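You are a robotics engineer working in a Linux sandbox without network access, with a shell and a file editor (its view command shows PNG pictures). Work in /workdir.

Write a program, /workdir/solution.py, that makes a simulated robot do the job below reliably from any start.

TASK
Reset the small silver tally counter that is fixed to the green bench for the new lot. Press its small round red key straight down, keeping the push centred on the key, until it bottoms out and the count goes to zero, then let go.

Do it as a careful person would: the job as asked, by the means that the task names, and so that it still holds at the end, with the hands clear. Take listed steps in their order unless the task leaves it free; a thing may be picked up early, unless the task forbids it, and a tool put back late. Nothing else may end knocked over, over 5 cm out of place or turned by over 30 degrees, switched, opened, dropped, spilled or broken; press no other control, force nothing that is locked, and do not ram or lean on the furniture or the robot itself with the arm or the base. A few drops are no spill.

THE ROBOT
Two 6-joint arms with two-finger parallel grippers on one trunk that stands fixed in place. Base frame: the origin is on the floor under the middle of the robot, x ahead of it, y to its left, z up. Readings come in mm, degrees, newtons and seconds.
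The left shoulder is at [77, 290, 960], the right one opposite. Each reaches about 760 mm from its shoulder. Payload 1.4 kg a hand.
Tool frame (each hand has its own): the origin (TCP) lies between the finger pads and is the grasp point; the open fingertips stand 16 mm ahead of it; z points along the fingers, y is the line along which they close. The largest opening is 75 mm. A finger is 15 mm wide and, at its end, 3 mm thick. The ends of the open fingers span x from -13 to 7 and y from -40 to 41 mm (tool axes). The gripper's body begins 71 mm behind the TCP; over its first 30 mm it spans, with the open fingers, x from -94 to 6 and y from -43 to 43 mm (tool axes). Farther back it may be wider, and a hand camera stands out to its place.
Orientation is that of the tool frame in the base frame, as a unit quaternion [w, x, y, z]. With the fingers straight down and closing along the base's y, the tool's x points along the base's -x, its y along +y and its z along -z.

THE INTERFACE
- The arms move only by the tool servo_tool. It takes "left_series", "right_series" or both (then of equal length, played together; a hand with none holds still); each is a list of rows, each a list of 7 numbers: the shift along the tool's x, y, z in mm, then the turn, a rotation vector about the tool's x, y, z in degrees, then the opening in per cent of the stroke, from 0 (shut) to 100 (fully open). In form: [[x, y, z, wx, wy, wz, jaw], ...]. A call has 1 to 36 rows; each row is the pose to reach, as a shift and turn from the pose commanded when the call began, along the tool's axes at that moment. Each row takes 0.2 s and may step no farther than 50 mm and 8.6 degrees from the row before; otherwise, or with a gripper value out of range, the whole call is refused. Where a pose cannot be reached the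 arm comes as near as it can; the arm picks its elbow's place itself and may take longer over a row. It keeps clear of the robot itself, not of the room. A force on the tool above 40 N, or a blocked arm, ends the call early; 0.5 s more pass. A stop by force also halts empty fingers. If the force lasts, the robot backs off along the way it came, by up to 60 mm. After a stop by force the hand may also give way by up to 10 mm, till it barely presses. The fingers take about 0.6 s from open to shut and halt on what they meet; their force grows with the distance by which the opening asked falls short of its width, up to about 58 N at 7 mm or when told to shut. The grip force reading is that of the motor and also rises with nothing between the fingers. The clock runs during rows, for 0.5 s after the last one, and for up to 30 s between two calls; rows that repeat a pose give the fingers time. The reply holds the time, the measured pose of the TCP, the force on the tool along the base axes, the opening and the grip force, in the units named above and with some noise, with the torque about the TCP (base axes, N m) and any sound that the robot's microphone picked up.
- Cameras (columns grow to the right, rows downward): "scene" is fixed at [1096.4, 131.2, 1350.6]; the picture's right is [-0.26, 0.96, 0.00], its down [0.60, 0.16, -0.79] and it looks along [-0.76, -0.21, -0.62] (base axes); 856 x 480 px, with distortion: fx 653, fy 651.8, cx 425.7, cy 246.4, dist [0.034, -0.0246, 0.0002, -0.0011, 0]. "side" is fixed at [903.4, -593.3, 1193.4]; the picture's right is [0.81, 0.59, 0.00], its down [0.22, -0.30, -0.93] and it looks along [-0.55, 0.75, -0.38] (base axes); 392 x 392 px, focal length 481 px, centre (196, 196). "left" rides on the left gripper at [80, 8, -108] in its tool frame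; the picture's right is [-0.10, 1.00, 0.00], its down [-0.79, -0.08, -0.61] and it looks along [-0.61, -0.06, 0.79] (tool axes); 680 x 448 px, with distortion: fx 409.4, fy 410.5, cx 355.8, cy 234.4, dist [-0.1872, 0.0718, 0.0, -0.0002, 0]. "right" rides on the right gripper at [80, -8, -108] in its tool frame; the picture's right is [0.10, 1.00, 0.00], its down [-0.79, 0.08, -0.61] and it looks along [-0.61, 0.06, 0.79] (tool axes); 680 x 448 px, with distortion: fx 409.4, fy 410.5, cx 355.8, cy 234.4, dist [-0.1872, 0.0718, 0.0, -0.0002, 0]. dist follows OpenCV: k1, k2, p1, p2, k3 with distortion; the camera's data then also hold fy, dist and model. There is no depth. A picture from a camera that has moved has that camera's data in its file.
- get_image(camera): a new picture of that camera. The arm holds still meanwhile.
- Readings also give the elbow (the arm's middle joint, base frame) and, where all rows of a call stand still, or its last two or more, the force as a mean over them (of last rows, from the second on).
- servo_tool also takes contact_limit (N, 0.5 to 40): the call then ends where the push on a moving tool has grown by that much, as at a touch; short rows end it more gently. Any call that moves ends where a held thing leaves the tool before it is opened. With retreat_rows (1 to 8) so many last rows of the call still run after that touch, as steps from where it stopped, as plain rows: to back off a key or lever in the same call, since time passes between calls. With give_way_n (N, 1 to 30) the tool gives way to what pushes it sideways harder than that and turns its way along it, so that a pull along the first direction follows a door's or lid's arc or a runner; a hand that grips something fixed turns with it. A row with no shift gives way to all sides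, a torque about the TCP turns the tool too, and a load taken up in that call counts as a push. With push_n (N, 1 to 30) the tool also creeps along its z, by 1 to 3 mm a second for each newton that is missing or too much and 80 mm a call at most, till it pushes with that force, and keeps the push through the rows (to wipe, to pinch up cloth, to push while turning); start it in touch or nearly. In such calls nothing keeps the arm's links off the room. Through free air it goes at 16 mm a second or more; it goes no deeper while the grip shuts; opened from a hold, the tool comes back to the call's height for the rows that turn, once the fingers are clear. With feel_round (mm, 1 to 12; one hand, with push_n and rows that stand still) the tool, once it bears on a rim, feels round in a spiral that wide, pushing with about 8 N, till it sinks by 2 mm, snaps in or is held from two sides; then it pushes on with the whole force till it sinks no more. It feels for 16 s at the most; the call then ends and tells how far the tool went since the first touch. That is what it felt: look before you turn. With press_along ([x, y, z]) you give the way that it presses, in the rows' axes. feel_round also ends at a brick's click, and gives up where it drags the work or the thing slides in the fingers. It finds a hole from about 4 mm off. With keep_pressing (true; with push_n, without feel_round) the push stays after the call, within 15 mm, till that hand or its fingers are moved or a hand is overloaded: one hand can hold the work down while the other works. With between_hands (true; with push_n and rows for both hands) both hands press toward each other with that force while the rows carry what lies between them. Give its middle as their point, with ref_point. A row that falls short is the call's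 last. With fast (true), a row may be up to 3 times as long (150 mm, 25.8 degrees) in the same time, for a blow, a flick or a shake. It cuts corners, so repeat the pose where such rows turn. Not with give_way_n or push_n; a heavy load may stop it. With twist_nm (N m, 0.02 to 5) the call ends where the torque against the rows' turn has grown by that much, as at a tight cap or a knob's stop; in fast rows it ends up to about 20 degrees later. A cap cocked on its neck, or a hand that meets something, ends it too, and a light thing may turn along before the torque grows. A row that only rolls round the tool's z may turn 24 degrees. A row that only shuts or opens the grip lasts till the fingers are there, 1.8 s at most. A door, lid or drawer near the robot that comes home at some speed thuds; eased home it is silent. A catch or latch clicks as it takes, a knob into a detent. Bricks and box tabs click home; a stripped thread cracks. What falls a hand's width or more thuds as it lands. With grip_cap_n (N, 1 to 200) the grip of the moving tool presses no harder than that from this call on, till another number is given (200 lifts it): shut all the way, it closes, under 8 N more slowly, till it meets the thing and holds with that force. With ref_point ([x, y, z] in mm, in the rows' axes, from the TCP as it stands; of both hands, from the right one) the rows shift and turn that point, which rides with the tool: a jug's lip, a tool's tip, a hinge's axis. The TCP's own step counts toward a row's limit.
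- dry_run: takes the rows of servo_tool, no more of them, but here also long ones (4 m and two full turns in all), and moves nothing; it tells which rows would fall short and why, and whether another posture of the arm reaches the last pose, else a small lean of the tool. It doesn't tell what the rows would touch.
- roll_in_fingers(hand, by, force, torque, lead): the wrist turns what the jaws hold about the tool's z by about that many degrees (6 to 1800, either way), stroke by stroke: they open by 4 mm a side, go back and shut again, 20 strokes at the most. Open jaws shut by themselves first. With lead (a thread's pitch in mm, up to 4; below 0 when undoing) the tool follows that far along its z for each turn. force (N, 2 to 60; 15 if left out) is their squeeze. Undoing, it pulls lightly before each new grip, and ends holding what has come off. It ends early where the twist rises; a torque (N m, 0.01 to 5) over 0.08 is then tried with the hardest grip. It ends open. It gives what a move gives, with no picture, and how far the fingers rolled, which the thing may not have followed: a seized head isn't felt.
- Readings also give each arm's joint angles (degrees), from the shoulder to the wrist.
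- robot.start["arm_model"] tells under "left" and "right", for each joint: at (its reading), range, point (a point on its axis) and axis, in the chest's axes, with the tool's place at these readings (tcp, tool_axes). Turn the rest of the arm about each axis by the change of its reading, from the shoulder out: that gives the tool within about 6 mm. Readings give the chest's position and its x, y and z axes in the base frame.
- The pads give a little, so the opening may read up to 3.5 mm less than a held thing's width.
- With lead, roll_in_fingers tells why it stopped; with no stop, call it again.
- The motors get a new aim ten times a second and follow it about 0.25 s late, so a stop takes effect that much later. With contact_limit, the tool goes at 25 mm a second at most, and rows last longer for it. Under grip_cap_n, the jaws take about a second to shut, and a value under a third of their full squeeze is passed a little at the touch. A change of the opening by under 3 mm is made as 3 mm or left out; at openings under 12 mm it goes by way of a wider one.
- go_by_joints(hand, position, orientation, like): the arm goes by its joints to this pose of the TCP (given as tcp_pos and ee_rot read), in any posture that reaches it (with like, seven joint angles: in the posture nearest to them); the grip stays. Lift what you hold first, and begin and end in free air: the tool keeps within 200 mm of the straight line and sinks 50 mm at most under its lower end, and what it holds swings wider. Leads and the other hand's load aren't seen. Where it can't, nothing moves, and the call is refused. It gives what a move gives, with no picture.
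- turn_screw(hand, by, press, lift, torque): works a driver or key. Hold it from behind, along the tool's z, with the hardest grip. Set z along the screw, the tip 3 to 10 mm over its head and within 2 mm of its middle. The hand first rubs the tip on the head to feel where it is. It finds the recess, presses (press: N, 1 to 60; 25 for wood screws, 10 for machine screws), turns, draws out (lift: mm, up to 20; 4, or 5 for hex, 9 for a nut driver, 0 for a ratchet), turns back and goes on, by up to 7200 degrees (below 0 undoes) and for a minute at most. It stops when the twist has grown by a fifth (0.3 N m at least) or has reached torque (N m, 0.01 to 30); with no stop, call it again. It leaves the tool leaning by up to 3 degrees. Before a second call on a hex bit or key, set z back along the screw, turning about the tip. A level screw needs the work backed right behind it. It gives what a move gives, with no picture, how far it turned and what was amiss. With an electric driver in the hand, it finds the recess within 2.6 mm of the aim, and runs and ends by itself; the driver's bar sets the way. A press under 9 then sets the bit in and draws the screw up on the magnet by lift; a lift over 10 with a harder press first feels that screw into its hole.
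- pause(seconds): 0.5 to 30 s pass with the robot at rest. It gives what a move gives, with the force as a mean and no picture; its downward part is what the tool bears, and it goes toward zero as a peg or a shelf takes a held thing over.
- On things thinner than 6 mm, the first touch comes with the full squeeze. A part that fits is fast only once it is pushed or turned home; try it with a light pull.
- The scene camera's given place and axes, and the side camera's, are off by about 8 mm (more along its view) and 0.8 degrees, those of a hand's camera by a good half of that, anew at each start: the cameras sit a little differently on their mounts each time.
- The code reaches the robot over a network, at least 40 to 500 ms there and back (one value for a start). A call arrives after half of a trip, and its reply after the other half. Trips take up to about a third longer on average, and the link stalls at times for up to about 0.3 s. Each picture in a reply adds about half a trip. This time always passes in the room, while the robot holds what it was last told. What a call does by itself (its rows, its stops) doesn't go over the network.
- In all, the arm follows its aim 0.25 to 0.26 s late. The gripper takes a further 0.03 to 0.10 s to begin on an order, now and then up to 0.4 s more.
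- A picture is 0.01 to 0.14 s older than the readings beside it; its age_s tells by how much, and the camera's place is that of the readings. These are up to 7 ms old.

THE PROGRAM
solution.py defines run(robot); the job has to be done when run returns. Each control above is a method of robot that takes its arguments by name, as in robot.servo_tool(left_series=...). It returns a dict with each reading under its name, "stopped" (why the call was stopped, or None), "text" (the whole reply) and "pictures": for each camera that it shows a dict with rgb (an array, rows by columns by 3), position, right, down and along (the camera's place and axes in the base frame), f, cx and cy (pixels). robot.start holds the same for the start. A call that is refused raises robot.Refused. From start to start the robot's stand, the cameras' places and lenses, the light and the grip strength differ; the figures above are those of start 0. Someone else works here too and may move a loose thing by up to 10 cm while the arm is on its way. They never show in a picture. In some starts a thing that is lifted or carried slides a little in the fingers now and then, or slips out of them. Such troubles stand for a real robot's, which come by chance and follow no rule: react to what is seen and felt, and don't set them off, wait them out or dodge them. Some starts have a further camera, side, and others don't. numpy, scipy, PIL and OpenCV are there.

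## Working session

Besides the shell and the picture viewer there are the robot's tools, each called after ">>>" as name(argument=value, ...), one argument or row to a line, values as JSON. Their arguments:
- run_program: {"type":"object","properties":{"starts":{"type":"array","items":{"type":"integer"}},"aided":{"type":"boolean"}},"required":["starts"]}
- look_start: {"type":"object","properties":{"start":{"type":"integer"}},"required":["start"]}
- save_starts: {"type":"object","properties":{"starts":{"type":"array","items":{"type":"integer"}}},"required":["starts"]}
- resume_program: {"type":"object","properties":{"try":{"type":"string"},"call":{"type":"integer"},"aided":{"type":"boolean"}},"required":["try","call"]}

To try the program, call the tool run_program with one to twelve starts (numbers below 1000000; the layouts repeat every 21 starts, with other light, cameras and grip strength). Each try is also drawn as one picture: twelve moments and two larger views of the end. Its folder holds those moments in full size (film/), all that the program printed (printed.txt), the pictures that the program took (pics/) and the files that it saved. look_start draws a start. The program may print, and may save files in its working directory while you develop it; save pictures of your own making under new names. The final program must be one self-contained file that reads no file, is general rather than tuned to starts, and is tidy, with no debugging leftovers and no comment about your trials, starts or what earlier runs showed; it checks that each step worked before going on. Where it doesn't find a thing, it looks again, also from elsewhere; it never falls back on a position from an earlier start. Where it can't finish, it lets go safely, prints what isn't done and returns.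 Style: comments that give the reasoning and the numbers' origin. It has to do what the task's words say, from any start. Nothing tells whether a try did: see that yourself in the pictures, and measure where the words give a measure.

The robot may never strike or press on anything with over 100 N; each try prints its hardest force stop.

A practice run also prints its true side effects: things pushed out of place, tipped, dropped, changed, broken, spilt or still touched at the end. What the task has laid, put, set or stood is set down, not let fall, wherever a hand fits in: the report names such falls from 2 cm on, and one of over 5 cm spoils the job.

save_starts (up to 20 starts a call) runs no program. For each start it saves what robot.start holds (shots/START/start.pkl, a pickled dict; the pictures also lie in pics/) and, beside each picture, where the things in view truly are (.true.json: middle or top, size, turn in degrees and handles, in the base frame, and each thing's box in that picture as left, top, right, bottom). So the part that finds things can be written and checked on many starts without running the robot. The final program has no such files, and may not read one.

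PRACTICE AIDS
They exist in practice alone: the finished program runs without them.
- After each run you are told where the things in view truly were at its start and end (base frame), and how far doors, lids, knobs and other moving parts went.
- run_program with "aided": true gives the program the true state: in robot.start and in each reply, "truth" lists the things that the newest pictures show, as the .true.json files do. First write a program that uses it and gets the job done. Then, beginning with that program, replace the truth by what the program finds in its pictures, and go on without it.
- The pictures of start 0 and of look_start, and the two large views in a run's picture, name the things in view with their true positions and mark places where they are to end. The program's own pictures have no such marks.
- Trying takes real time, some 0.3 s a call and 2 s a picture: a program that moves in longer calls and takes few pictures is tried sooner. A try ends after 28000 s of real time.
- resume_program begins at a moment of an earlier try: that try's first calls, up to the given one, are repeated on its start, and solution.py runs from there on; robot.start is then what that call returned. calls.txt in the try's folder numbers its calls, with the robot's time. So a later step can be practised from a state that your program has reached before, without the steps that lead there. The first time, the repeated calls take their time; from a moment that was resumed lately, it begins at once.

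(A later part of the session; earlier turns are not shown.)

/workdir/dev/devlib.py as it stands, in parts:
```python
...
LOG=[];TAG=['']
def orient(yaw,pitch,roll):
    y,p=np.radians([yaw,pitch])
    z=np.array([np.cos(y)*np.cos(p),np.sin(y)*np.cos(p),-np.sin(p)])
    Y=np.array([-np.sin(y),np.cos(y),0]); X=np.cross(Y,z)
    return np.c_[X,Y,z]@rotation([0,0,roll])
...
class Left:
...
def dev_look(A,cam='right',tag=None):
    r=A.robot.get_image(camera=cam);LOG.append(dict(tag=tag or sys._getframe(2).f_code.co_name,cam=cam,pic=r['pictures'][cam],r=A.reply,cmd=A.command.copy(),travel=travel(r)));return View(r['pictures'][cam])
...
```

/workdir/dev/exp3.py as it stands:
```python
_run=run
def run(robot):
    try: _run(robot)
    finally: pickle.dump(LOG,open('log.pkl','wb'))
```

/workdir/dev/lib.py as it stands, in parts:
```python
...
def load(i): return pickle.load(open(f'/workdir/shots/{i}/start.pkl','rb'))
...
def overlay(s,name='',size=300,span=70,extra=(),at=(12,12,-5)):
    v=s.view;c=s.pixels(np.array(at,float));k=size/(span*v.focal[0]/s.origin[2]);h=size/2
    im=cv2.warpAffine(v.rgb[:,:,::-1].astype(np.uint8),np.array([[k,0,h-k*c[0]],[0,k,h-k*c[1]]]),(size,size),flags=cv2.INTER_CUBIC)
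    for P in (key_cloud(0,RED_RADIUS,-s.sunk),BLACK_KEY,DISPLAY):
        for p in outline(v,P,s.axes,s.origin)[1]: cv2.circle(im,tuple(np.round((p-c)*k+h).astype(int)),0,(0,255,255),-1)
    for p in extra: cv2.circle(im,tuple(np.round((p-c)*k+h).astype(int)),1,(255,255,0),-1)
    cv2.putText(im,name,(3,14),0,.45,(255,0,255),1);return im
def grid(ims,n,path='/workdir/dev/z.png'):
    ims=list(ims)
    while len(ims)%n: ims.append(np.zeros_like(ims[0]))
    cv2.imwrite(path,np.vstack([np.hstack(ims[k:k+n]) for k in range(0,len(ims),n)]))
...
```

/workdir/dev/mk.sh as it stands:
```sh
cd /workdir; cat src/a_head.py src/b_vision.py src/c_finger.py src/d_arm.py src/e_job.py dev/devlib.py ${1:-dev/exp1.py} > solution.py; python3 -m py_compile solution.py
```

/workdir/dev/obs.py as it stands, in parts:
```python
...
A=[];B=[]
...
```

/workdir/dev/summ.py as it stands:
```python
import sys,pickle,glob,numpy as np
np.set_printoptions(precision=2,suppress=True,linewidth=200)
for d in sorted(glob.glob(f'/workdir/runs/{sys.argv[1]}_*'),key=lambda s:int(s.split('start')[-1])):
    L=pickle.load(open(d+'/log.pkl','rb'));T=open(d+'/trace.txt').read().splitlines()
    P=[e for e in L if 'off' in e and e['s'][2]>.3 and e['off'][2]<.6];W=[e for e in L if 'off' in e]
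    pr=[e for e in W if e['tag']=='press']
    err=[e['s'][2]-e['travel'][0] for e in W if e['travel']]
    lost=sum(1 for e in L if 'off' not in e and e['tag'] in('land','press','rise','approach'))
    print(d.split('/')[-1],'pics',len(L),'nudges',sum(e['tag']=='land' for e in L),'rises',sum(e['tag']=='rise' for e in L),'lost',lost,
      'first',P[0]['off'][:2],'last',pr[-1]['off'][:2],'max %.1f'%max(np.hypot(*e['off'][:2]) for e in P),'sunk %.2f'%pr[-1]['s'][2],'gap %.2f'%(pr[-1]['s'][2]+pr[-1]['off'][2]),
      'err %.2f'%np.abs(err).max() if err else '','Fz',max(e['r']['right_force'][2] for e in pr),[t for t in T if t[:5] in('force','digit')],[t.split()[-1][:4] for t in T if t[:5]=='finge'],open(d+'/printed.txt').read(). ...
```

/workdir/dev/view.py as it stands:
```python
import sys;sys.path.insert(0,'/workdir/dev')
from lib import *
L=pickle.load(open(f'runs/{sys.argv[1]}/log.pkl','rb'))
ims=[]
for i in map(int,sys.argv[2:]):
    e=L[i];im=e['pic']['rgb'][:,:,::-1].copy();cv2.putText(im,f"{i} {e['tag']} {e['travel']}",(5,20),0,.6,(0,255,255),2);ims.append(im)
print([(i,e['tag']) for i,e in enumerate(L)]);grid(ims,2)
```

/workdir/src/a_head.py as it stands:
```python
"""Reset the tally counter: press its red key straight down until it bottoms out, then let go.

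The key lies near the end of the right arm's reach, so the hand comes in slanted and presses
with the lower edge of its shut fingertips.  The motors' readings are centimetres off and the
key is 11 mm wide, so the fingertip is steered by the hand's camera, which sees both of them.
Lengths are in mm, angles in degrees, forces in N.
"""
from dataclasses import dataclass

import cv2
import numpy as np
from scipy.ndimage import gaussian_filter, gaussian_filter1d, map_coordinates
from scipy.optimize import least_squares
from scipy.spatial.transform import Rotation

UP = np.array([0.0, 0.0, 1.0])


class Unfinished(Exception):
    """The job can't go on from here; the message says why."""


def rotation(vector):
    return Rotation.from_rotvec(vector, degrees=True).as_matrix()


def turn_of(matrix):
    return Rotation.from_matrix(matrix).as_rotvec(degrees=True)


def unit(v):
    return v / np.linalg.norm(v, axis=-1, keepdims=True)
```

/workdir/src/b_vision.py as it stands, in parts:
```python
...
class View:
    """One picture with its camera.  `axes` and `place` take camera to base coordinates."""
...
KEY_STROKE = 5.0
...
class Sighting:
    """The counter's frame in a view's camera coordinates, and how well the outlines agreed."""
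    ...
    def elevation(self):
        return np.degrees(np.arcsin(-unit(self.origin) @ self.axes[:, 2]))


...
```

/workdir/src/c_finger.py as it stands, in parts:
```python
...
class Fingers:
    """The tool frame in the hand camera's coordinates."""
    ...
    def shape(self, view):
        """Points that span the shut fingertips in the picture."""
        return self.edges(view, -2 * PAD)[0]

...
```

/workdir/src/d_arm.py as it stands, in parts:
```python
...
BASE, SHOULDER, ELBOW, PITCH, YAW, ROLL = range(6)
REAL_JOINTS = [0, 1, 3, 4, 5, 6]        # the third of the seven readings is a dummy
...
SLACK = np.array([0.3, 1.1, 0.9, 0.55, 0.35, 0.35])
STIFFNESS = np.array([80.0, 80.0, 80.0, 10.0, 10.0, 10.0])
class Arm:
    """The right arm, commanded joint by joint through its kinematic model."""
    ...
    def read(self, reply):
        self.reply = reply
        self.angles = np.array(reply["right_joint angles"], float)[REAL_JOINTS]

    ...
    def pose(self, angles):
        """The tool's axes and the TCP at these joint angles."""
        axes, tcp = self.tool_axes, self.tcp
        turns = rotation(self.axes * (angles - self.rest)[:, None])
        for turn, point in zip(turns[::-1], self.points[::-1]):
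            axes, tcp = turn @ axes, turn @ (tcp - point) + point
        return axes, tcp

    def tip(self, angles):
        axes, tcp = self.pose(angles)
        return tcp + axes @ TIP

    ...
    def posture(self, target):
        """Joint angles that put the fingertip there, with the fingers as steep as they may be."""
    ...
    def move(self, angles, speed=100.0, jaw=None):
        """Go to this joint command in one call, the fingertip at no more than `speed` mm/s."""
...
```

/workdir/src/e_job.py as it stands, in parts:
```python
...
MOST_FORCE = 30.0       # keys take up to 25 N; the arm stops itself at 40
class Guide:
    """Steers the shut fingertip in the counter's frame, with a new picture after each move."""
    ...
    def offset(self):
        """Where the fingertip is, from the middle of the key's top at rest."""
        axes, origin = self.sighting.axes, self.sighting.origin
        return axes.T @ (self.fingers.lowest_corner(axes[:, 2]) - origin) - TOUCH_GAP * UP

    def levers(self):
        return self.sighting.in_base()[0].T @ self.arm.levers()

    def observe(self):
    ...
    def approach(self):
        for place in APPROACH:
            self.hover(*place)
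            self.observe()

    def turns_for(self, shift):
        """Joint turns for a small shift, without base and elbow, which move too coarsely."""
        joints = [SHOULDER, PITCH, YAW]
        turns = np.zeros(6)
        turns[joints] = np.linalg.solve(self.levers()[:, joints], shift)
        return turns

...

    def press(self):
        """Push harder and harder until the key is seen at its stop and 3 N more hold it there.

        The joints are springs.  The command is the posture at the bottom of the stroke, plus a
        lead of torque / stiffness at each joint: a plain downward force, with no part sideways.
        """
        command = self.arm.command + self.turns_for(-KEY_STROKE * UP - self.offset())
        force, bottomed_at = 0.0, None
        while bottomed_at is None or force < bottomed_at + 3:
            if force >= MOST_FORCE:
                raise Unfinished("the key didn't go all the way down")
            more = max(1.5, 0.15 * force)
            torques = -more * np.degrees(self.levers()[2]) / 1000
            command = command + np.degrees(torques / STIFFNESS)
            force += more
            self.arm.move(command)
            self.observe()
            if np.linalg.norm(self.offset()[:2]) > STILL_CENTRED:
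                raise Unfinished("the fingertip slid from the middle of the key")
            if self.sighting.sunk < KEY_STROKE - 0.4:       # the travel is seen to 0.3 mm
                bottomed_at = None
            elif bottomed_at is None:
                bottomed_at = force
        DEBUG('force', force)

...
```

```bash
cd /workdir && for s in 24 25; do sed -e 's/rot \[[^]]*\]//' runs/016_start$s/trace.txt | cut -c1-160|tail -14 ; done; cat > dev/ov.py <<'EOF'
import sys;sys.path.insert(0,'/workdir/dev')
from lib import *
ims=[]
for a in sys.argv[1:]:
    run,idx=a.split(':');L=pickle.load(open(f'runs/{run}/log.pkl','rb'))
    for i in map(int,idx.split(',')):
        e=L[i];v=View(e['pic']);s=Sighting(v,*e['s']);F=Fingers(*e['F'])
        ims.append(overlay(s,f"{run} {i} {e['off']}",size=420,span=50,at=(0,10,-4),extra=F.shape(v)))
grid(ims,3)
EOF
python3 dev/ov.py 016_start24:11,12,13,14,15,16
```

```text
8 appro off [-0.56 -0.01 22.32] sunk 0.13 [-0.0, -0.0] agr [1.   0.89 1.  ] el 20  q [68.3 40.9 14.5 90.1] lead [ 1.33 -0.36 -0.24 -0.1 ] Fz 2.2
9 land off [1.71 0.85 8.45] sunk -0.01 [-0.0, -0.0] agr [0.96 0.7  1.  ] el 15  q [70.3 40.  13.4 90.1] lead [ 0.35  0.54 -0.79 -0.11] Fz 0.8
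10 land off [1.75 1.05 5.78] sunk 0.03 [-0.0, -0.0] agr [1.   0.71 0.  ] el 13  q [70.6 40.4 12.8 90.1] lead [ 0.62  0.14 -0.16 -0.05] Fz 0.8
11 land off [-0.94  0.4  -0.09] sunk -0.00 [-0.0, -0.0] agr [0.99 0.74 0.  ] el 12  q [70.7 40.8 13.  90.1] lead [ 0.75 -0.26  0.39  0.06] Fz -0.5
12 press off [-1.02  0.39 -1.21] sunk 0.96 [1.5, -0.0] agr [0.87 0.74 0.  ] el 12  q [71.1 40.4 13.2 90.2] lead [1.69 0.6  1.04 0.3 ] Fz 2.8
13 press off [-1.91  0.35 -4.02] sunk 3.79 [3.8, -0.0] agr [0.98 0.75 0.  ] el 10  q [71.2 40.8 12.7 90.3] lead [2.32 0.67 3.1  0.36] Fz 2.9
14 press off [-2.32  0.32 -5.17] sunk 4.93 [5.0, -0.0] agr [1.   0.68 0.  ] el 9  q [71.4 41.  12.4 90.3] lead [2.86 0.93 4.98 0.52] Fz 6.5
15 press off [-2.36  0.31 -5.2 ] sunk 4.89 [5.0, -0.0] agr [1.   0.68 0.  ] el 9  q [71.3 41.5 12.  90.3] lead [3.7  0.89 6.97 0.68] Fz 7.4
16 press off [-2.37  0.31 -5.28] sunk 4.94 [5.0, -0.0] agr [0.98 0.7  0.  ] el 9  q [71.3 41.5 12.  90.3] lead [4.43 1.36 8.56 0.84] Fz 8.3
force 7.5
17 rise off [ 1.55  0.88 10.26] sunk 0.05 [-0.0, -0.0] agr [0.97 0.68 1.  ] el 15  q [69.4 41.7 12.1 90.2] lead [-1.34 -0.2  -0.1   0.1 ] Fz -2.1
18 rise off [ 3.89  1.53 23.4 ] sunk 0.14 [-0.0, -0.0] agr [1.   0.88 1.  ] el 19  q [68.3 41.7 12.1 90.2] lead [-1.12 -0.2  -0.1   0.1 ] Fz -2.4
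19 <gene off [-110.17  -32.48   99.93] sunk 0.00 [-0.0, -0.0] agr [1. 1. 1.] el 33  q [42.1 63.2 32.3 89.9] lead [-0.78  0.1   0.81 -0.11] Fz 0.3
digits [3.09 3.05 2.93 2.89]
11 land off [-1.44  0.3  -0.34] sunk 0.45 [0.3, -0.0] agr [0.97 0.82 0.  ] el 6  q [73.  41.   5.6 89.4] lead [ 0.39 -0.36  1.19  0.04] Fz 2.1
12 land off [0.78 0.95 2.42] sunk 0.17 [-0.0, -0.0] agr [1.   0.85 0.  ] el 7  q [73.  40.7  5.2 89.6] lead [ 0.36 -0.06 -0.33  0.2 ] Fz -1.0
13 land off [0.14 0.84 0.09] sunk 0.19 [-0.0, -0.0] agr [0.88 0.83 0.  ] el 6  q [73.  41.1  5.1 89.6] lead [ 0.83 -0.46  0.68  0.36] Fz 0.8
14 press off [-0.06  0.72 -1.61] sunk 1.71 [1.4, -0.0] agr [0.95 0.84 0.  ] el 5  q [73.3 41.   5.  90. ] lead [1.77 0.12 2.27 0.24] Fz 5.0
15 press off [-0.39  0.66 -3.63] sunk 3.55 [3.4, -0.0] agr [0.98 0.87 0.  ] el 4  q [73.6 40.7  5.3 90. ] lead [2.22 0.91 3.71 0.34] Fz 3.7
16 press off [-0.35  0.65 -4.72] sunk 4.57 [4.5, -0.0] agr [0.96 0.88 0.  ] el 4  q [73.7 40.9  5.  90. ] lead [2.88 1.19 5.75 0.44] Fz 5.5
17 press off [-0.71  0.58 -5.38] sunk 5.16 [5.0, -0.0] agr [0.88 0.91 0.  ] el 3  q [73.8 41.1  4.8 90.2] lead [3.54 1.47 7.69 0.34] Fz 6.6
18 press off [-0.55  0.6  -5.38] sunk 5.15 [5.0, -0.0] agr [0.9 0.9 0. ] el 4  q [73.9 41.1  5.  90.3] lead [4.19 1.95 9.23 0.34] Fz 7.6
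19 press off [-0.73  0.56 -5.4 ] sunk 5.17 [5.0, -0.0] agr [0.92 0.9  0.  ] el 4  q [73.7 41.7  4.7 90.3] lead [ 5.15  1.83 11.27  0.44] Fz 8.9
force 9.0
20 rise off [ 3.67  1.76 11.86] sunk -0.02 [-0.0, -0.0] agr [1.   0.63 0.  ] el 9  q [72.  41.5  4.  90.3] lead [-1.49  0.2   0.7   0.  ] Fz -2.4
21 rise off [ 4.29  1.91 21.76] sunk -0.08 [-0.0, -0.0] agr [0.97 0.75 0.  ] el 12  q [71.  41.5  4.5 90.4] lead [-1.22  0.2   0.2  -0.1 ] Fz -1.8
22 <gene off [-106.83  -41.38  101.36] sunk 0.00 [-0.0, -0.0] agr [1. 1. 1.] el 33  q [47.7 53.6 36.9 89.8] lead [-0.62 -0.78  0.85 -0.01] Fz 1.3
digits [2.66 2.34 2.79 2.62]
```

View /workdir/dev/z.png

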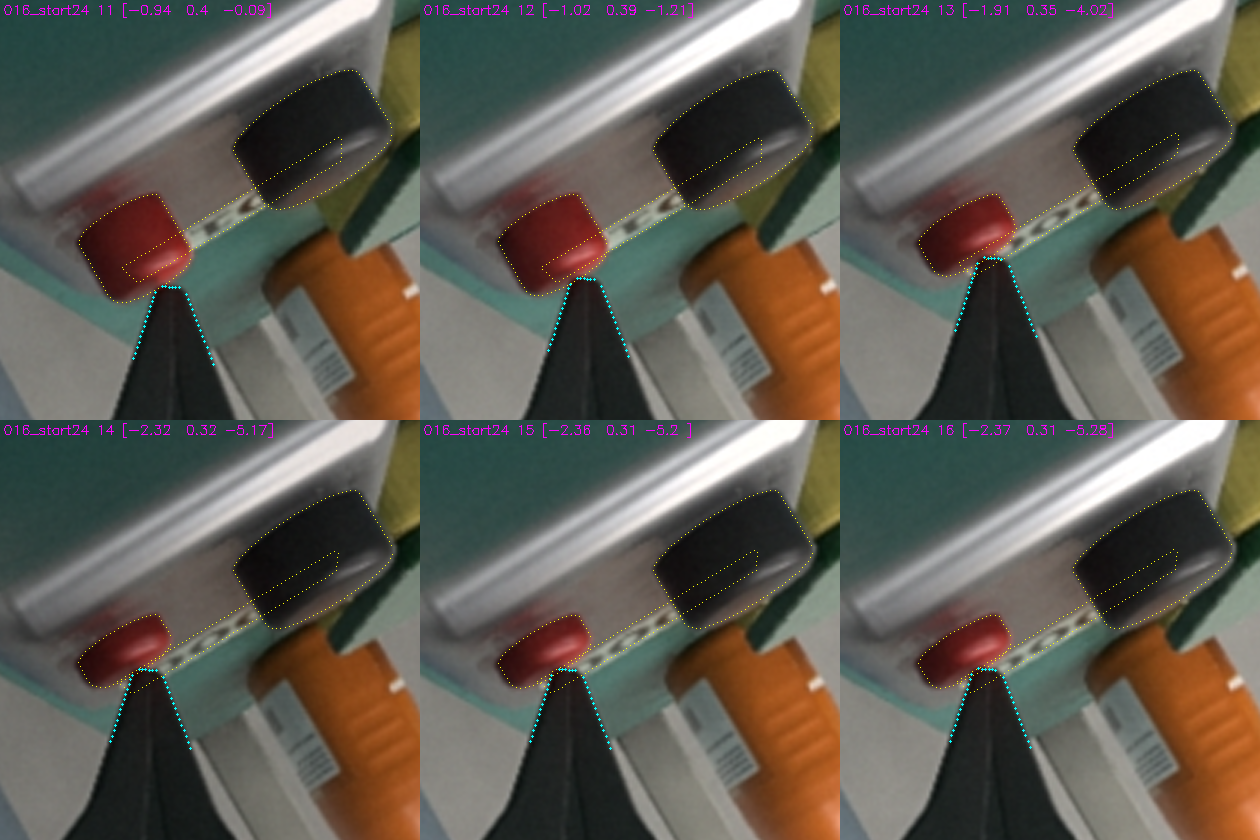

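```bash
cd /workdir && python3 - <<'EOF'
p='src/e_job.py';s=open(p).read()
i=s.index('    def press(self):');j=s.index('            self.observe()\n            if np.linalg.norm(self.offset()[:2]) > STILL')
s=s[:i]+'''    def press(self):
        """Push harder and harder until the key is seen at its stop and 3 N more hold it there.

        The joints are springs, so a lead of torque / stiffness at each one gives a plain downward
        force at the fingertip.  The shoulder's slack is taken up, so that it is the joint that
        makes the stroke: the wrist's swing would draw the fingertip back across the key.
        """
        force, bottomed_at = 0.0, None
        while bottomed_at is None or force < bottomed_at + 3:
            if force >= MOST_FORCE:
                raise Unfinished("the key didn't go all the way down")
            force += max(1.5, 0.15 * force)
            torques = -force * np.degrees(self.levers()[2]) / 1000
            # Sideways the way counts twice, since friction holds the fingertip back.
            way = (-KEY_STROKE * UP - self.offset()) * [2, 2, 1]
            lead = np.degrees(torques / STIFFNESS) + self.turns_for(way)
            lead[SHOULDER] += SLACK[SHOULDER]
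            self.arm.move(self.arm.angles + lead)
'''+s[j:]
open(p,'w').write(s)
EOF
sh dev/mk.sh dev/exp3.py
```

```text
(no output)
```

>>> run_program(
  starts=[21,24,28,29,30,31,32,33],
  aided=true,
)

```text
start 21: the program ran to its end; ended at 61 s after 51 calls; force stops 0; side effects: none; picture: runs/017_start21/film.png
truly, at the start (base frame, mm): zero key middle [737.0, -84.0, 824.0], slid to -0.0 (shut 0.0, open 5.0)
truly, at the end (base frame, mm): zero key middle [737.0, -84.0, 824.0], slid to -0.0 (shut 0.0, open 5.0)
truly, parts that move: zero key slides from 0 (shut) to 5 (open) mm: -0 at the start, -0 to 5 on the way, -0 at the end; count key slides from 0 (shut) to 5 (open) mm: -0 at the start, -0 to -0 on the way, -0 at the end; top drawer slides from 0 (shut) to 380 (open) mm: 0 at the start, 0 to 0 on the way, 0 at the end; kitchen scale tare button slides from 0 (shut) to 2 (open) mm: -0 at the start, -0 to -0 on the way, -0 at the end; small spray bottle trigger turns from 0 (shut) to 20 (open) degrees: -0 at the start, -0 to -0 on the way, -0 at the end; middle drawer slides from 0 (shut) to 380 (open) mm: 0 at the start, 0 to 0 on the way, 0 at the end
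The counter is reset and shows 0000.

start 24: the program ran to its end; ended at 60 s after 49 calls; force stops 0; side effects: none; picture: runs/017_start24/film.png
truly, at the start (base frame, mm): zero key middle [737.0, -84.0, 824.0], slid to -0.0 (shut 0.0, open 5.0)
truly, at the end (base frame, mm): zero key middle [737.0, -84.0, 824.0], slid to -0.0 (shut 0.0, open 5.0)
truly, parts that move: zero key slides from 0 (shut) to 5 (open) mm: -0 at the start, -0 to 5 on the way, -0 at the end; count key slides from 0 (shut) to 5 (open) mm: -0 at the start, -0 to -0 on the way, -0 at the end; kitchen scale tare button slides from 0 (shut) to 2 (open) mm: -0 at the start, -0 to -0 on the way, -0 at the end; top drawer slides from 0 (shut) to 380 (open) mm: 0 at the start, 0 to 0 on the way, 0 at the end; small spray bottle trigger turns from 0 (shut) to 20 (open) degrees: -0 at the start, -0 to -0 on the way, -0 at the end; middle drawer slides from 0 (shut) to 380 (open) mm: 0 at the start, 0 to 0 on the way, 0 at the end
The counter is reset and shows 0000.

start 28: the program ran to its end; ended at 63 s after 53 calls; force stops 0; side effects: none; picture: runs/017_start28/film.png
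truly, at the start (base frame, mm): zero key middle [737.0, -34.0, 824.0], slid to -0.0 (shut 0.0, open 5.0)
truly, at the end (base frame, mm): zero key middle [737.0, -34.0, 824.0], slid to -0.0 (shut 0.0, open 5.0)
truly, parts that move: zero key slides from 0 (shut) to 5 (open) mm: -0 at the start, -0 to 5 on the way, -0 at the end; count key slides from 0 (shut) to 5 (open) mm: -0 at the start, -0 to -0 on the way, -0 at the end; top drawer slides from 0 (shut) to 380 (open) mm: 0 at the start, 0 to 0 on the way, 0 at the end; kitchen scale tare button slides from 0 (shut) to 2 (open) mm: -0 at the start, -0 to -0 on the way, -0 at the end; small spray bottle trigger turns from 0 (shut) to 20 (open) degrees: -0 at the start, -0 to -0 on the way, -0 at the end; middle drawer slides from 0 (shut) to 380 (open) mm: 0 at the start, 0 to 0 on the way, 0 at the end
The counter is reset and shows 0000.

start 29: the program ran to its end; ended at 45 s after 45 calls; force stops 0; side effects: none; picture: runs/017_start29/film.png
truly, at the start (base frame, mm): zero key middle [687.0, -34.0, 824.0], slid to -0.0 (shut 0.0, open 5.0); hand brush middle [720.0, -310.0, 919.0], turned -87.0 degrees; count key middle [687.0, -9.0, 824.0], slid to -0.0 (shut 0.0, open 5.0); top drawer middle [576.0, 225.0, 650.0], slid to 0.0 (shut 0.0, open 380.0)
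truly, at the end (base frame, mm): zero key middle [687.0, -34.0, 824.0], slid to -0.0 (shut 0.0, open 5.0); hand brush middle [720.0, -310.0, 919.0], turned -87.0 degrees; count key middle [687.0, -9.0, 824.0], slid to -0.0 (shut 0.0, open 5.0); top drawer middle [576.0, 225.0, 650.0], slid to 0.0 (shut 0.0, open 380.0)
truly, parts that move: zero key slides from 0 (shut) to 5 (open) mm: -0 at the start, -0 to 5 on the way, -0 at the end; count key slides from 0 (shut) to 5 (open) mm: -0 at the start, -0 to -0 on the way, -0 at the end; top drawer slides from 0 (shut) to 380 (open) mm: 0 at the start, 0 to 0 on the way, 0 at the end; kitchen scale tare button slides from 0 (shut) to 2 (open) mm: -0 at the start, -0 to -0 on the way, -0 at the end; small spray bottle trigger turns from 0 (shut) to 20 (open) degrees: -0 at the start, -0 to -0 on the way, -0 at the end; middle drawer slides from 0 (shut) to 380 (open) mm: 0 at the start, 0 to 0 on the way, 0 at the end
The counter is reset and shows 0000.

start 30: the program ran to its end; ended at 42 s after 49 calls; force stops 0; side effects: none; picture: runs/017_start30/film.png
truly, at the start (base frame, mm): zero key middle [737.0, -84.0, 824.0], slid to -0.0 (shut 0.0, open 5.0)
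truly, at the end (base frame, mm): zero key middle [737.0, -84.0, 824.0], slid to -0.0 (shut 0.0, open 5.0)
truly, parts that move: zero key slides from 0 (shut) to 5 (open) mm: -0 at the start, -0 to 5 on the way, -0 at the end; count key slides from 0 (shut) to 5 (open) mm: -0 at the start, -0 to -0 on the way, -0 at the end; kitchen scale tare button slides from 0 (shut) to 2 (open) mm: -0 at the start, -0 to -0 on the way, -0 at the end; top drawer slides from 0 (shut) to 380 (open) mm: 0 at the start, 0 to 0 on the way, 0 at the end; small spray bottle trigger turns from 0 (shut) to 20 (open) degrees: -0 at the start, -0 to -0 on the way, -0 at the end; middle drawer slides from 0 (shut) to 380 (open) mm: 0 at the start, 0 to 0 on the way, 0 at the end
The counter is reset and shows 0000.

start 31: the program ran to its end; ended at 62 s after 49 calls; force stops 0; side effects: none; picture: runs/017_start31/film.png
truly, at the start (base frame, mm): zero key middle [737.0, -34.0, 824.0], slid to -0.0 (shut 0.0, open 5.0)
truly, at the end (base frame, mm): zero key middle [737.0, -34.0, 824.0], slid to -0.0 (shut 0.0, open 5.0)
truly, parts that move: zero key slides from 0 (shut) to 5 (open) mm: -0 at the start, -0 to 5 on the way, -0 at the end; count key slides from 0 (shut) to 5 (open) mm: -0 at the start, -0 to -0 on the way, -0 at the end; top drawer slides from 0 (shut) to 380 (open) mm: 0 at the start, 0 to 0 on the way, 0 at the end; kitchen scale tare button slides from 0 (shut) to 2 (open) mm: -0 at the start, -0 to -0 on the way, -0 at the end; small spray bottle trigger turns from 0 (shut) to 20 (open) degrees: -0 at the start, -0 to -0 on the way, -0 at the end; middle drawer slides from 0 (shut) to 380 (open) mm: 0 at the start, 0 to 0 on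 the way, 0 at the end
The counter is reset and shows 0000.

start 32: the program ran to its end; ended at 67 s after 51 calls; force stops 0; side effects: none; picture: runs/017_start32/film.png
truly, at the start (base frame, mm): zero key middle [687.0, -34.0, 824.0], slid to -0.0 (shut 0.0, open 5.0); count key middle [687.0, -9.0, 824.0], slid to -0.0 (shut 0.0, open 5.0); top drawer middle [576.0, 225.0, 650.0], slid to 0.0 (shut 0.0, open 380.0)
truly, at the end (base frame, mm): zero key middle [687.0, -34.0, 824.0], slid to -0.0 (shut 0.0, open 5.0); count key middle [687.0, -9.0, 824.0], slid to -0.0 (shut 0.0, open 5.0); top drawer middle [576.0, 225.0, 650.0], slid to 0.0 (shut 0.0, open 380.0)
truly, parts that move: zero key slides from 0 (shut) to 5 (open) mm: -0 at the start, -0 to 5 on the way, -0 at the end; count key slides from 0 (shut) to 5 (open) mm: -0 at the start, -0 to -0 on the way, -0 at the end; top drawer slides from 0 (shut) to 380 (open) mm: 0 at the start, 0 to 0 on the way, 0 at the end; kitchen scale tare button slides from 0 (shut) to 2 (open) mm: -0 at the start, -0 to -0 on the way, -0 at the end; small spray bottle trigger turns from 0 (shut) to 20 (open) degrees: -0 at the start, -0 to -0 on the way, -0 at the end; middle drawer slides from 0 (shut) to 380 (open) mm: 0 at the start, 0 to 0 on the way, 0 at the end
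The counter is reset and shows 0000.

start 33: the program ran to its end; ended at 45 s after 51 calls; force stops 0; side effects: none; picture: runs/017_start33/film.png
truly, at the start (base frame, mm): zero key middle [737.0, -84.0, 824.0], slid to -0.0 (shut 0.0, open 5.0)
truly, at the end (base frame, mm): zero key middle [737.0, -84.0, 824.0], slid to -0.0 (shut 0.0, open 5.0)
truly, parts that move: zero key slides from 0 (shut) to 5 (open) mm: -0 at the start, -0 to 5 on the way, -0 at the end; count key slides from 0 (shut) to 5 (open) mm: -0 at the start, -0 to -0 on the way, -0 at the end; top drawer slides from 0 (shut) to 380 (open) mm: 0 at the start, 0 to 0 on the way, 0 at the end; kitchen scale tare button slides from 0 (shut) to 2 (open) mm: -0 at the start, -0 to -0 on the way, -0 at the end; small spray bottle trigger turns from 0 (shut) to 20 (open) degrees: -0 at the start, -0 to -0 on the way, -0 at the end; middle drawer slides from 0 (shut) to 380 (open) mm: 0 at the start, 0 to 0 on the way, 0 at the end
The counter is reset and shows 0000.
```

```bash
cd /workdir && python3 dev/summ.py 017; for s in 21 24 28; do grep press runs/017_start$s/trace.txt | sed -e 's/rot \[[^]]*\]//' | cut -c1-160 ; echo; done
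```

```text
017_start21 pics 23 nudges 6 rises 2 lost 0 first [0.75 0.07] last [0.7  0.03] max 1.2 sunk 5.05 gap -0.53 err 0.16 Fz 8.7 ['force 7.5', 'digits [3.09 2.95 3.12 2.9 ]'] ['0.86'] []
017_start24 pics 22 nudges 5 rises 2 lost 0 first [0.76 0.6 ] last [-0.19  0.59] max 1.0 sunk 4.99 gap -0.39 err 0.17 Fz 9.5 ['force 7.5', 'digits [3.   2.88 2.73 2.96]'] ['0.95'] []
017_start28 pics 24 nudges 6 rises 2 lost 0 first [0.93 0.13] last [1.1  0.05] max 1.3 sunk 5.02 gap -0.39 err 0.18 Fz 9.6 ['force 9.0', 'digits [2.61 2.41 2.63 2.73]'] ['0.85'] []
017_start29 pics 20 nudges 4 rises 2 lost 0 first [0.25 0.06] last [0.  0.1] max 0.3 sunk 5.06 gap -0.38 err 0.13 Fz 6.4 ['force 6.0', 'digits [2.41 2.93 2.62 2.34]'] ['0.91'] []
017_start30 pics 22 nudges 6 rises 2 lost 0 first [-0.34  0.44] last [-0.72  0.42] max 0.9 sunk 5.04 gap -0.43 err 0.11 Fz 9.2 ['force 6.0', 'digits [2.72 2.76 2.91 2.86]'] ['0.95'] []
017_start31 pics 22 nudges 5 rises 2 lost 0 first [0.39 0.03] last [0.03 0.01] max 0.9 sunk 5.24 gap 0.15 err 0.24 Fz 9.0 ['force 7.5', 'digits [2.82 2.83 2.7  2.7 ]'] ['0.86'] []
017_start32 pics 23 nudges 6 rises 2 lost 0 first [ 0.51 -0.01] last [ 0.34 -0.03] max 0.5 sunk 5.09 gap -0.56 err 0.19 Fz 8.7 ['force 7.5', 'digits [3.02 2.74 2.41 2.4 ]'] ['0.93'] []
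017_start33 pics 23 nudges 7 rises 2 lost 0 first [0.2  0.05] last [-0.4   0.31] max 1.0 sunk 4.88 gap -0.34 err 0.18 Fz 8.8 ['force 6.0', 'digits [3.07 2.92 3.19 2.98]'] ['0.97'] []
15 press off [ 0.75  0.07 -1.1 ] sunk 1.00 [0.9, -0.0] agr [0.96 0.68 0.  ] el 6  q [73.4 39.6 12.1 89.7] lead [ 2.06 -0.02  2.81 -0.09] Fz 1.1
16 press off [ 1.16  0.   -4.36] sunk 3.96 [3.9, -0.0] agr [0.94 0.75 0.  ] el 6  q [73.7 39.7 11.9 89.7] lead [2.52 0.86 3.96 0.33] Fz 4.3
17 press off [ 0.91  0.04 -5.51] sunk 5.02 [5.0, -0.0] agr [0.84 0.77 0.  ] el 5  q [73.8 40.  11.5 89.8] lead [3.05 1.14 6.34 0.31] Fz 5.1
18 press off [ 0.61  0.04 -5.42] sunk 5.00 [5.0, -0.0] agr [0.88 0.78 0.  ] el 5  q [74.  39.4 12.3 89.8] lead [3.64 2.52 6.73 0.65] Fz 6.8
19 press off [ 0.7   0.03 -5.58] sunk 5.05 [5.0, -0.0] agr [0.88 0.77 0.  ] el 5  q [74.  39.7 12.  89.7] lead [4.66 2.09 9.23 0.98] Fz 8.7

14 press off [ 0.76  0.6  -3.35] sunk 2.84 [2.9, -0.0] agr [0.95 0.76 0.  ] el 10  q [71.9 39.2 13.5 90.5] lead [1.2  2.06 0.65 0.36] Fz 2.4
15 press off [ 0.42  0.59 -4.16] sunk 3.84 [3.8, -0.0] agr [1.   0.78 0.  ] el 10  q [72.2 39.  13.7 90.5] lead [2.24 1.13 3.6  0.53] Fz 4.7
16 press off [-0.38  0.57 -5.27] sunk 4.93 [5.0, -0.0] agr [0.96 0.67 0.  ] el 9  q [72.5 38.9 13.6 90.6] lead [2.96 1.49 5.27 0.64] Fz 7.8
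17 press off [-0.32  0.57 -5.35] sunk 4.92 [5.0, -0.0] agr [1.   0.69 0.  ] el 9  q [72.6 38.9 13.6 90.6] lead [3.94 1.86 6.28 1.02] Fz 9.5
18 press off [-0.19  0.59 -5.37] sunk 4.99 [5.0, -0.0] agr [1.   0.68 0.  ] el 9  q [72.7 38.8 13.7 90.5] lead [4.65 2.43 7.82 1.26] Fz 9.5

15 press off [ 0.93  0.13 -1.18] sunk 1.12 [1.3, -0.0] agr [0.74 0.95 0.  ] el 2  q [75.8 39.7  2.6 90.7] lead [2.08 0.6  1.76 0.21] Fz 3.8
16 press off [ 0.91  0.09 -3.77] sunk 3.53 [3.7, -0.0] agr [0.77 0.97 0.  ] el 1  q [76.  40.3  1.8 90.8] lead [2.56 0.39 5.09 0.18] Fz 4.4
17 press off [ 0.91  0.09 -4.79] sunk 4.58 [4.6, -0.0] agr [0.81 0.96 0.  ] el 1  q [76.  40.8  1.3 90.8] lead [3.27 0.98 6.81 0.42] Fz 6.6
18 press off [ 1.28  0.13 -5.37] sunk 5.00 [5.0, -0.0] agr [0.84 0.97 0.  ] el 1  q [76.  40.9  1.4 90.8] lead [3.92 1.88 8.13 0.61] Fz 7.6
19 press off [ 1.05  0.05 -5.36] sunk 5.01 [5.0, -0.0] agr [0.9  0.97 0.  ] el 1  q [76.  40.8  1.8 90.9] lead [ 4.51  2.56 10.05  0.67] Fz 8.3
20 press off [ 1.1   0.05 -5.41] sunk 5.02 [5.0, -0.0] agr [0.75 0.99 0.  ] el 1  q [76.  41.1  1.8 90.8] lead [ 5.36  2.66 12.    1.07] Fz 9.6
```

```bash
cd /workdir && cat > dev/reach.py <<'EOF'
import sys;sys.path.insert(0,'/workdir/dev')
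from lib import *
exec(open('/workdir/src/d_arm.py').read())
import glob
class R: pass
for d in sorted(glob.glob('runs/01[3-7]_*')):
    n=int(d.split('start')[-1]);r=R();r.start=load(n);A=Arm(r)
    L=pickle.load(open(d+'/log.pkl','rb'));e=[e for e in L if e['tag']=='press'][0]
    q=np.array(e['r']['right_joint angles'])[REAL_JOINTS];tip=A.tip(q)
    if q[3]>8: continue
    row=[]
    for el in (40,37,34,31):
        LEAST_ELBOW=el;p=A.posture(tip);row.append((p[2:4].round(1),round(np.degrees(np.arcsin(-A.pose(p)[0][2,2])),1)))
    print(d[5:],q[1:4],'reach %.1f'%np.linalg.norm(tip-A.points[1]),'el %.0f'%Sighting(View(e['pic']),*e['s']).elevation(),*[f'{a} {b}' for a,b in row])
for el in (40,34): print([ (p,round(np.linalg.norm(A.tip(np.array([20,72,el,p,90,45.]))-A.points[1]),1)) for p in (-15,-10,-5,0,5,10,15)])
EOF
python3 dev/reach.py; cat dev/obs.py; python3 dev/view.py 017_start28 14 20 >/dev/null
```

```text
013_start1 [73.8 41.3  4.2] reach 720.6 el 7 [40.   5.6] 29.8 [37.   8.5] 30.8 [34.  11.2] 31.6 [31.  13.7] 32.3
013_start10 [74.6 40.2  5.4] reach 720.7 el 3 [40.   5.5] 30.2 [37.   8.4] 31.2 [34.  11.1] 32.1 [31.  13.6] 32.8
013_start15 [71.9 40.4  3.2] reach 725.0 el 8 [40.   3.5] 25.6 [37.   6.4] 26.6 [34.   9.2] 27.5 [31.  11.7] 28.2
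013_start7 [75.8 39.2  3.3] reach 726.9 el 5 [40.   2.4] 28.0 [37.   5.4] 29.0 [34.   8.2] 29.9 [31.  10.8] 30.7
014_start13 [72.5 40.2  3.6] reach 723.7 el 8 [40.   4.1] 26.6 [37.   7.1] 27.6 [34.   9.8] 28.4 [31.  12.3] 29.2
015_start21 [72.4 43.7  6.9] reach 710.1 el 4 [40.  10.5] 34.3 [37.  13.3] 35.2 [34.  15.9] 35.9 [31.  18.3] 36.6
016_start22 [74.  40.4  5.2] reach 720.9 el 6 [40.   5.5] 29.7 [37.   8.4] 30.7 [34.  11.1] 31.5 [31.  13.6] 32.2
016_start25 [73.3 41.   5. ] reach 719.8 el 5 [40.  6.] 29.7 [37.   8.9] 30.6 [34.  11.6] 31.5 [31.  14.1] 32.2
017_start28 [75.8 39.7  2.6] reach 727.3 el 2 [40.   2.1] 27.9 [37.   5.2] 28.9 [34.   7.9] 29.8 [31.  10.5] 30.6
017_start31 [75.4 38.9  6. ] reach 722.0 el 5 [40.   4.9] 29.9 [37.   7.8] 30.9 [34.  10.5] 31.7 [31. 13.] 32.5
[(-15, np.float64(752.0)), (-10, np.float64(746.3)), (-5, np.float64(739.3)), (0, np.float64(731.1)), (5, np.float64(721.7)), (10, np.float64(711.0)), (15, np.float64(699.2))]
[(-15, np.float64(760.2)), (-10, np.float64(755.3)), (-5, np.float64(749.1)), (0, np.float64(741.6)), (5, np.float64(732.9)), (10, np.float64(723.0)), (15, np.float64(711.9))]
import sys;sys.path.insert(0,'/workdir/dev')
from lib import *
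L=pickle.load(open(f'runs/{sys.argv[1]}/log.pkl','rb'))
s0=find_counter(View([e for e in L if e['tag']=='obs0'][0]['pic']));print(s0.origin,s0.agreement,'cam in counter',-s0.axes.T@s0.origin)
def crop(s,pts,at,span=26,size=420,name=''):
    v=s.view;c=s.pixels(np.array(at,float));k=size/(span*v.focal[0]/s.origin[2]);h=size/2
    im=cv2.warpAffine((255*(v.rgb[:,:,::-1]/255)**.7).astype(np.uint8),np.array([[k,0,h-k*c[0]],[0,k,h-k*c[1]]]),(size,size),flags=cv2.INTER_CUBIC)
    for p in outline(v,key_cloud(0,RED_RADIUS,-s.sunk),s.axes,s.origin)[1]: cv2.circle(im,tuple(np.round((p-c)*k+h).astype(int)),1,(0,255,255),-1)
    for P,col in pts:
        for p in s.pixels(np.atleast_2d(P)): cv2.circle(im,tuple(np.round((p-c)*k+h).astype(int)),2,col,-1)
    cv2.putText(im,name,(3,14),0,.45,(255,0,255),1);return im
A=[];B=[]
for i in map(int,sys.argv[2:]):
    e=L[i];sr=Sighting(View(e['pic']),*e['s']);F=Fingers(*e['F']);v=View(L[i+1]['pic'])
    sl=Sighting(v,s0.axes,s0.origin,sr.sunk)
    toC=lambda P:(P@F.axes.T+F.origin-sr.origin)@sr.axes
    E=toC(finger_edges(-2*PAD)[0]);tip=(F.lowest_corner(sr.axes[:,2])-sr.origin)@sr.axes
    back=toC(np.array([[x,0,16.] for x in (0,-3,-6)]))
    pts=[(E,(255,255,0)),(back,(255,0,0)),(tip,(0,255,0)),(np.array([0,0,-sr.sunk]),(255,255,255))]
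    A.append(crop(sr,pts,[0,0,0],name=f"{i} {tip.round(1)} {e['travel']}"));B.append(crop(sl,pts,[0,0,0]))
grid(A+B,len(A))
```

View /workdir/dev/z.png

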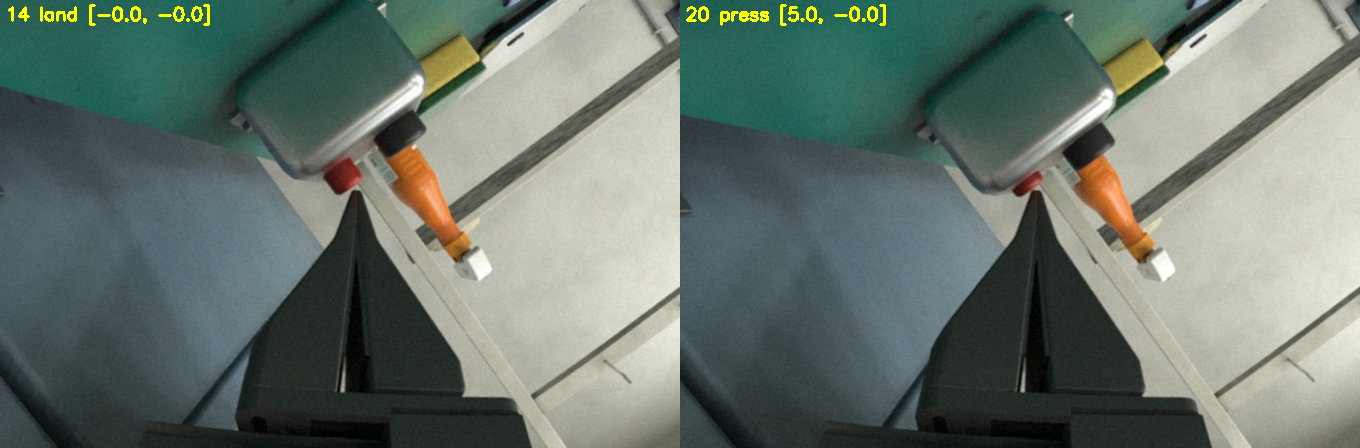

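```bash
cd /workdir && grep -n -B2 -A6 "Left(" runs/009_start2/solution.py runs/010_start2/solution.py runs/011_start2/solution.py | grep -v "^--" | cut -c1-260 | head -40; grep -n "obs" runs/0*/solution.py | grep -v observe | cut -c1-220 | head
```

```text
runs/010_start2/solution.py-545-    rep('look',s)
runs/010_start2/solution.py-546-    t=robot.start['truth'];key=np.array([x['centre'] for x in t if x['name']=='zero key'][0],float)
runs/010_start2/solution.py:547:    L=Left(robot);L.move(np.array([480,170,1000.]),orient(-25,45,45));RL=orient(-25,28,90);L.move(key+[0,0,30]-140*(RL@[-.61,-.06,.79]),RL)
runs/010_start2/solution.py-548-    look('obs0','left')
runs/010_start2/solution.py-549-    for behind,above in ((80,90),(40,52),(5,28)):
runs/010_start2/solution.py-550-        R,k=s.in_base();head=unit((k-A.points[BASE])*[1,1,0]);h=R.T@head;h=unit(h*[1,1,0])
runs/010_start2/solution.py-551-        A.move(A.posture(A.tip(A.angles)+R@(above*UP-behind*h-offset(s))))
runs/010_start2/solution.py-552-        v=look('coarse');s2=find_counter(v) if above>80 else follow_counter(v,s,F.shape(v));s=s2;rep('coarse',s)
runs/010_start2/solution.py-553-    FINE=[SHOULDER,PITCH,YAW]
runs/010_start2/solution.py:548:    look('obs0','left')
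runs/010_start2/solution.py:567:        if o[2]<12: look('obs','left')
runs/010_start2/solution.py:572:        v=look('press');s=follow_counter(v,s,F.shape(v),s.sunk);rep('press',s);look('obs','left')
runs/010_start2/solution.py:578:    A.move(A.posture(A.tip(A.angles)+R@[0,0,30]),60);look('up');look('obs','left')
```

```bash
cd /workdir && cat > dev/exp4.py <<'EOF'
_run=run
_observe=Guide.observe
def observe(self):
    import inspect
    tag=sys._getframe(1).f_code.co_name
    for _ in range(1):
        _observe(self);LOG[-1]['tag']=tag
        if tag=='press' or (tag=='land' and self.offset()[2]<.5): dev_look(self.arm,'left','obs')
Guide.observe=observe
def run(robot):
    key=np.array([x['centre'] for x in robot.start['truth'] if x['name']=='zero key'][0],float)
    L=Left(robot);L.move(np.array([480,170,1000.]),orient(-25,45,45));RL=orient(-25,28,90);L.move(key+[0,20,40]-150*(RL@[-.61,-.06,.79]),RL)
    dev_look(Arm(robot),'left','obs0')
    try: _run(robot)
    finally: pickle.dump(LOG,open('log.pkl','wb'))
EOF
sh dev/mk.sh dev/exp4.py
```

```text
(no output)
```

>>> run_program(
  starts=[28,10,26],
  aided=true,
)

```text
start 28: the program ran to its end; ended at 71 s after 62 calls; force stops 0; side effects: none; picture: runs/018_start28/film.png
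truly, at the start (base frame, mm): zero key middle [737.0, -34.0, 824.0], slid to -0.0 (shut 0.0, open 5.0)
truly, at the end (base frame, mm): zero key middle [737.0, -34.0, 824.0], slid to -0.0 (shut 0.0, open 5.0); count key middle [737.0, -9.0, 824.0], slid to -0.0 (shut 0.0, open 5.0); blue wiping cloth middle [815.0, 180.0, 783.0], its own corners [[751.0, 237.0, 781.0], [750.0, 231.0, 783.0], [753.0, 231.0, 784.0], [756.0, 236.0, 786.0]], 27% lying open; sponge middle [920.0, 50.0, 796.0]; plastic offcut middle [750.0, 331.0, 783.0], turned -87.0 degrees; kitchen scale tare button middle [958.0, 155.0, 799.0], slid to -0.0 (shut 0.0, open 2.0); top drawer middle [626.0, 225.0, 650.0], slid to 0.0 (shut 0.0, open 380.0); plastic offcut middle [799.0, 355.0, 783.0], turned -23.0 degrees; plastic offcut middle [760.0, 391.0, 783.0], turned -63.0 degrees; plastic offcut middle [839.0, 380.0, 783.0], turned -39.0 degrees; kitchen scale middle [1070.0, 230.0, 789.0], turned -90.0 degrees; middle drawer middle [626.0, 225.0, 507.0], slid to 0.0 (shut 0.0, open 380.0)
truly, parts that move: zero key slides from 0 (shut) to 5 (open) mm: -0 at the start, -0 to 5 on the way, -0 at the end; count key slides from 0 (shut) to 5 (open) mm: -0 at the start, -0 to -0 on the way, -0 at the end; top drawer slides from 0 (shut) to 380 (open) mm: 0 at the start, 0 to 0 on the way, 0 at the end; kitchen scale tare button slides from 0 (shut) to 2 (open) mm: -0 at the start, -0 to -0 on the way, -0 at the end; middle drawer slides from 0 (shut) to 380 (open) mm: 0 at the start, 0 to 0 on the way, 0 at the end; small spray bottle trigger turns from 0 (shut) to 20 (open) degrees: -0 at the start, -0 to -0 on the way, -0 at the end
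The counter is reset and shows 0000.

start 10: the program ran to its end; ended at 65 s after 61 calls; force stops 0; side effects: none; picture: runs/018_start10/film.png
truly, at the start (base frame, mm): zero key middle [737.0, -34.0, 824.0], slid to -0.0 (shut 0.0, open 5.0)
truly, at the end (base frame, mm): zero key middle [737.0, -34.0, 824.0], slid to -0.0 (shut 0.0, open 5.0); count key middle [737.0, -9.0, 824.0], slid to -0.0 (shut 0.0, open 5.0); blue wiping cloth middle [815.0, 180.0, 783.0], its own corners [[751.0, 237.0, 781.0], [750.0, 231.0, 783.0], [753.0, 231.0, 784.0], [756.0, 236.0, 786.0]], 27% lying open; plastic offcut middle [750.0, 331.0, 783.0], turned -87.0 degrees; sponge middle [920.0, 50.0, 796.0]; top drawer middle [626.0, 225.0, 650.0], slid to 0.0 (shut 0.0, open 380.0); kitchen scale tare button middle [958.0, 155.0, 799.0], slid to -0.0 (shut 0.0, open 2.0); plastic offcut middle [799.0, 355.0, 783.0], turned -23.0 degrees; plastic offcut middle [760.0, 391.0, 783.0], turned -63.0 degrees; plastic offcut middle [839.0, 380.0, 783.0], turned -39.0 degrees; kitchen scale middle [1070.0, 230.0, 789.0], turned -90.0 degrees; middle drawer middle [626.0, 225.0, 507.0], slid to 0.0 (shut 0.0, open 380.0)
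truly, parts that move: zero key slides from 0 (shut) to 5 (open) mm: -0 at the start, -0 to 5 on the way, -0 at the end; count key slides from 0 (shut) to 5 (open) mm: -0 at the start, -0 to -0 on the way, -0 at the end; top drawer slides from 0 (shut) to 380 (open) mm: 0 at the start, 0 to 0 on the way, 0 at the end; kitchen scale tare button slides from 0 (shut) to 2 (open) mm: -0 at the start, -0 to -0 on the way, -0 at the end; middle drawer slides from 0 (shut) to 380 (open) mm: 0 at the start, 0 to 0 on the way, 0 at the end; small spray bottle trigger turns from 0 (shut) to 20 (open) degrees: -0 at the start, -0 to -0 on the way, -0 at the end
The counter is reset and shows 0000.

start 26: the program ran to its end; ended at 69 s after 58 calls; force stops 0; side effects: none; picture: runs/018_start26/film.png
truly, at the start (base frame, mm): zero key middle [687.0, -34.0, 824.0], slid to -0.0 (shut 0.0, open 5.0); count key middle [687.0, -9.0, 824.0], slid to -0.0 (shut 0.0, open 5.0); top drawer middle [576.0, 225.0, 650.0], slid to 0.0 (shut 0.0, open 380.0)
truly, at the end (base frame, mm): zero key middle [687.0, -34.0, 824.0], slid to -0.0 (shut 0.0, open 5.0); count key middle [687.0, -9.0, 824.0], slid to -0.0 (shut 0.0, open 5.0); blue wiping cloth middle [765.0, 180.0, 783.0], its own corners [[701.0, 237.0, 781.0], [700.0, 231.0, 783.0], [703.0, 231.0, 784.0], [706.0, 236.0, 786.0]], 27% lying open; plastic offcut middle [700.0, 331.0, 783.0], turned -87.0 degrees; sponge middle [870.0, 50.0, 796.0]; top drawer middle [576.0, 225.0, 650.0], slid to 0.0 (shut 0.0, open 380.0); plastic offcut middle [749.0, 355.0, 783.0], turned -23.0 degrees; plastic offcut middle [710.0, 391.0, 783.0], turned -63.0 degrees; plastic offcut middle [789.0, 380.0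, 783.0], turned -39.0 degrees; kitchen scale middle [1020.0, 230.0, 789.0], turned -90.0 degrees; middle drawer middle [576.0, 225.0, 507.0], slid to 0.0 (shut 0.0, open 380.0)
truly, parts that move: zero key slides from 0 (shut) to 5 (open) mm: -0 at the start, -0 to 5 on the way, -0 at the end; count key slides from 0 (shut) to 5 (open) mm: -0 at the start, -0 to -0 on the way, -0 at the end; top drawer slides from 0 (shut) to 380 (open) mm: 0 at the start, 0 to 0 on the way, 0 at the end; middle drawer slides from 0 (shut) to 380 (open) mm: 0 at the start, 0 to 0 on the way, 0 at the end; kitchen scale tare button slides from 0 (shut) to 2 (open) mm: -0 at the start, -0 to -0 on the way, -0 at the end; small spray bottle trigger turns from 0 (shut) to 20 (open) degrees: -0 at the start, -0 to -0 on the way, -0 at the end
The counter is reset and shows 0000.
```

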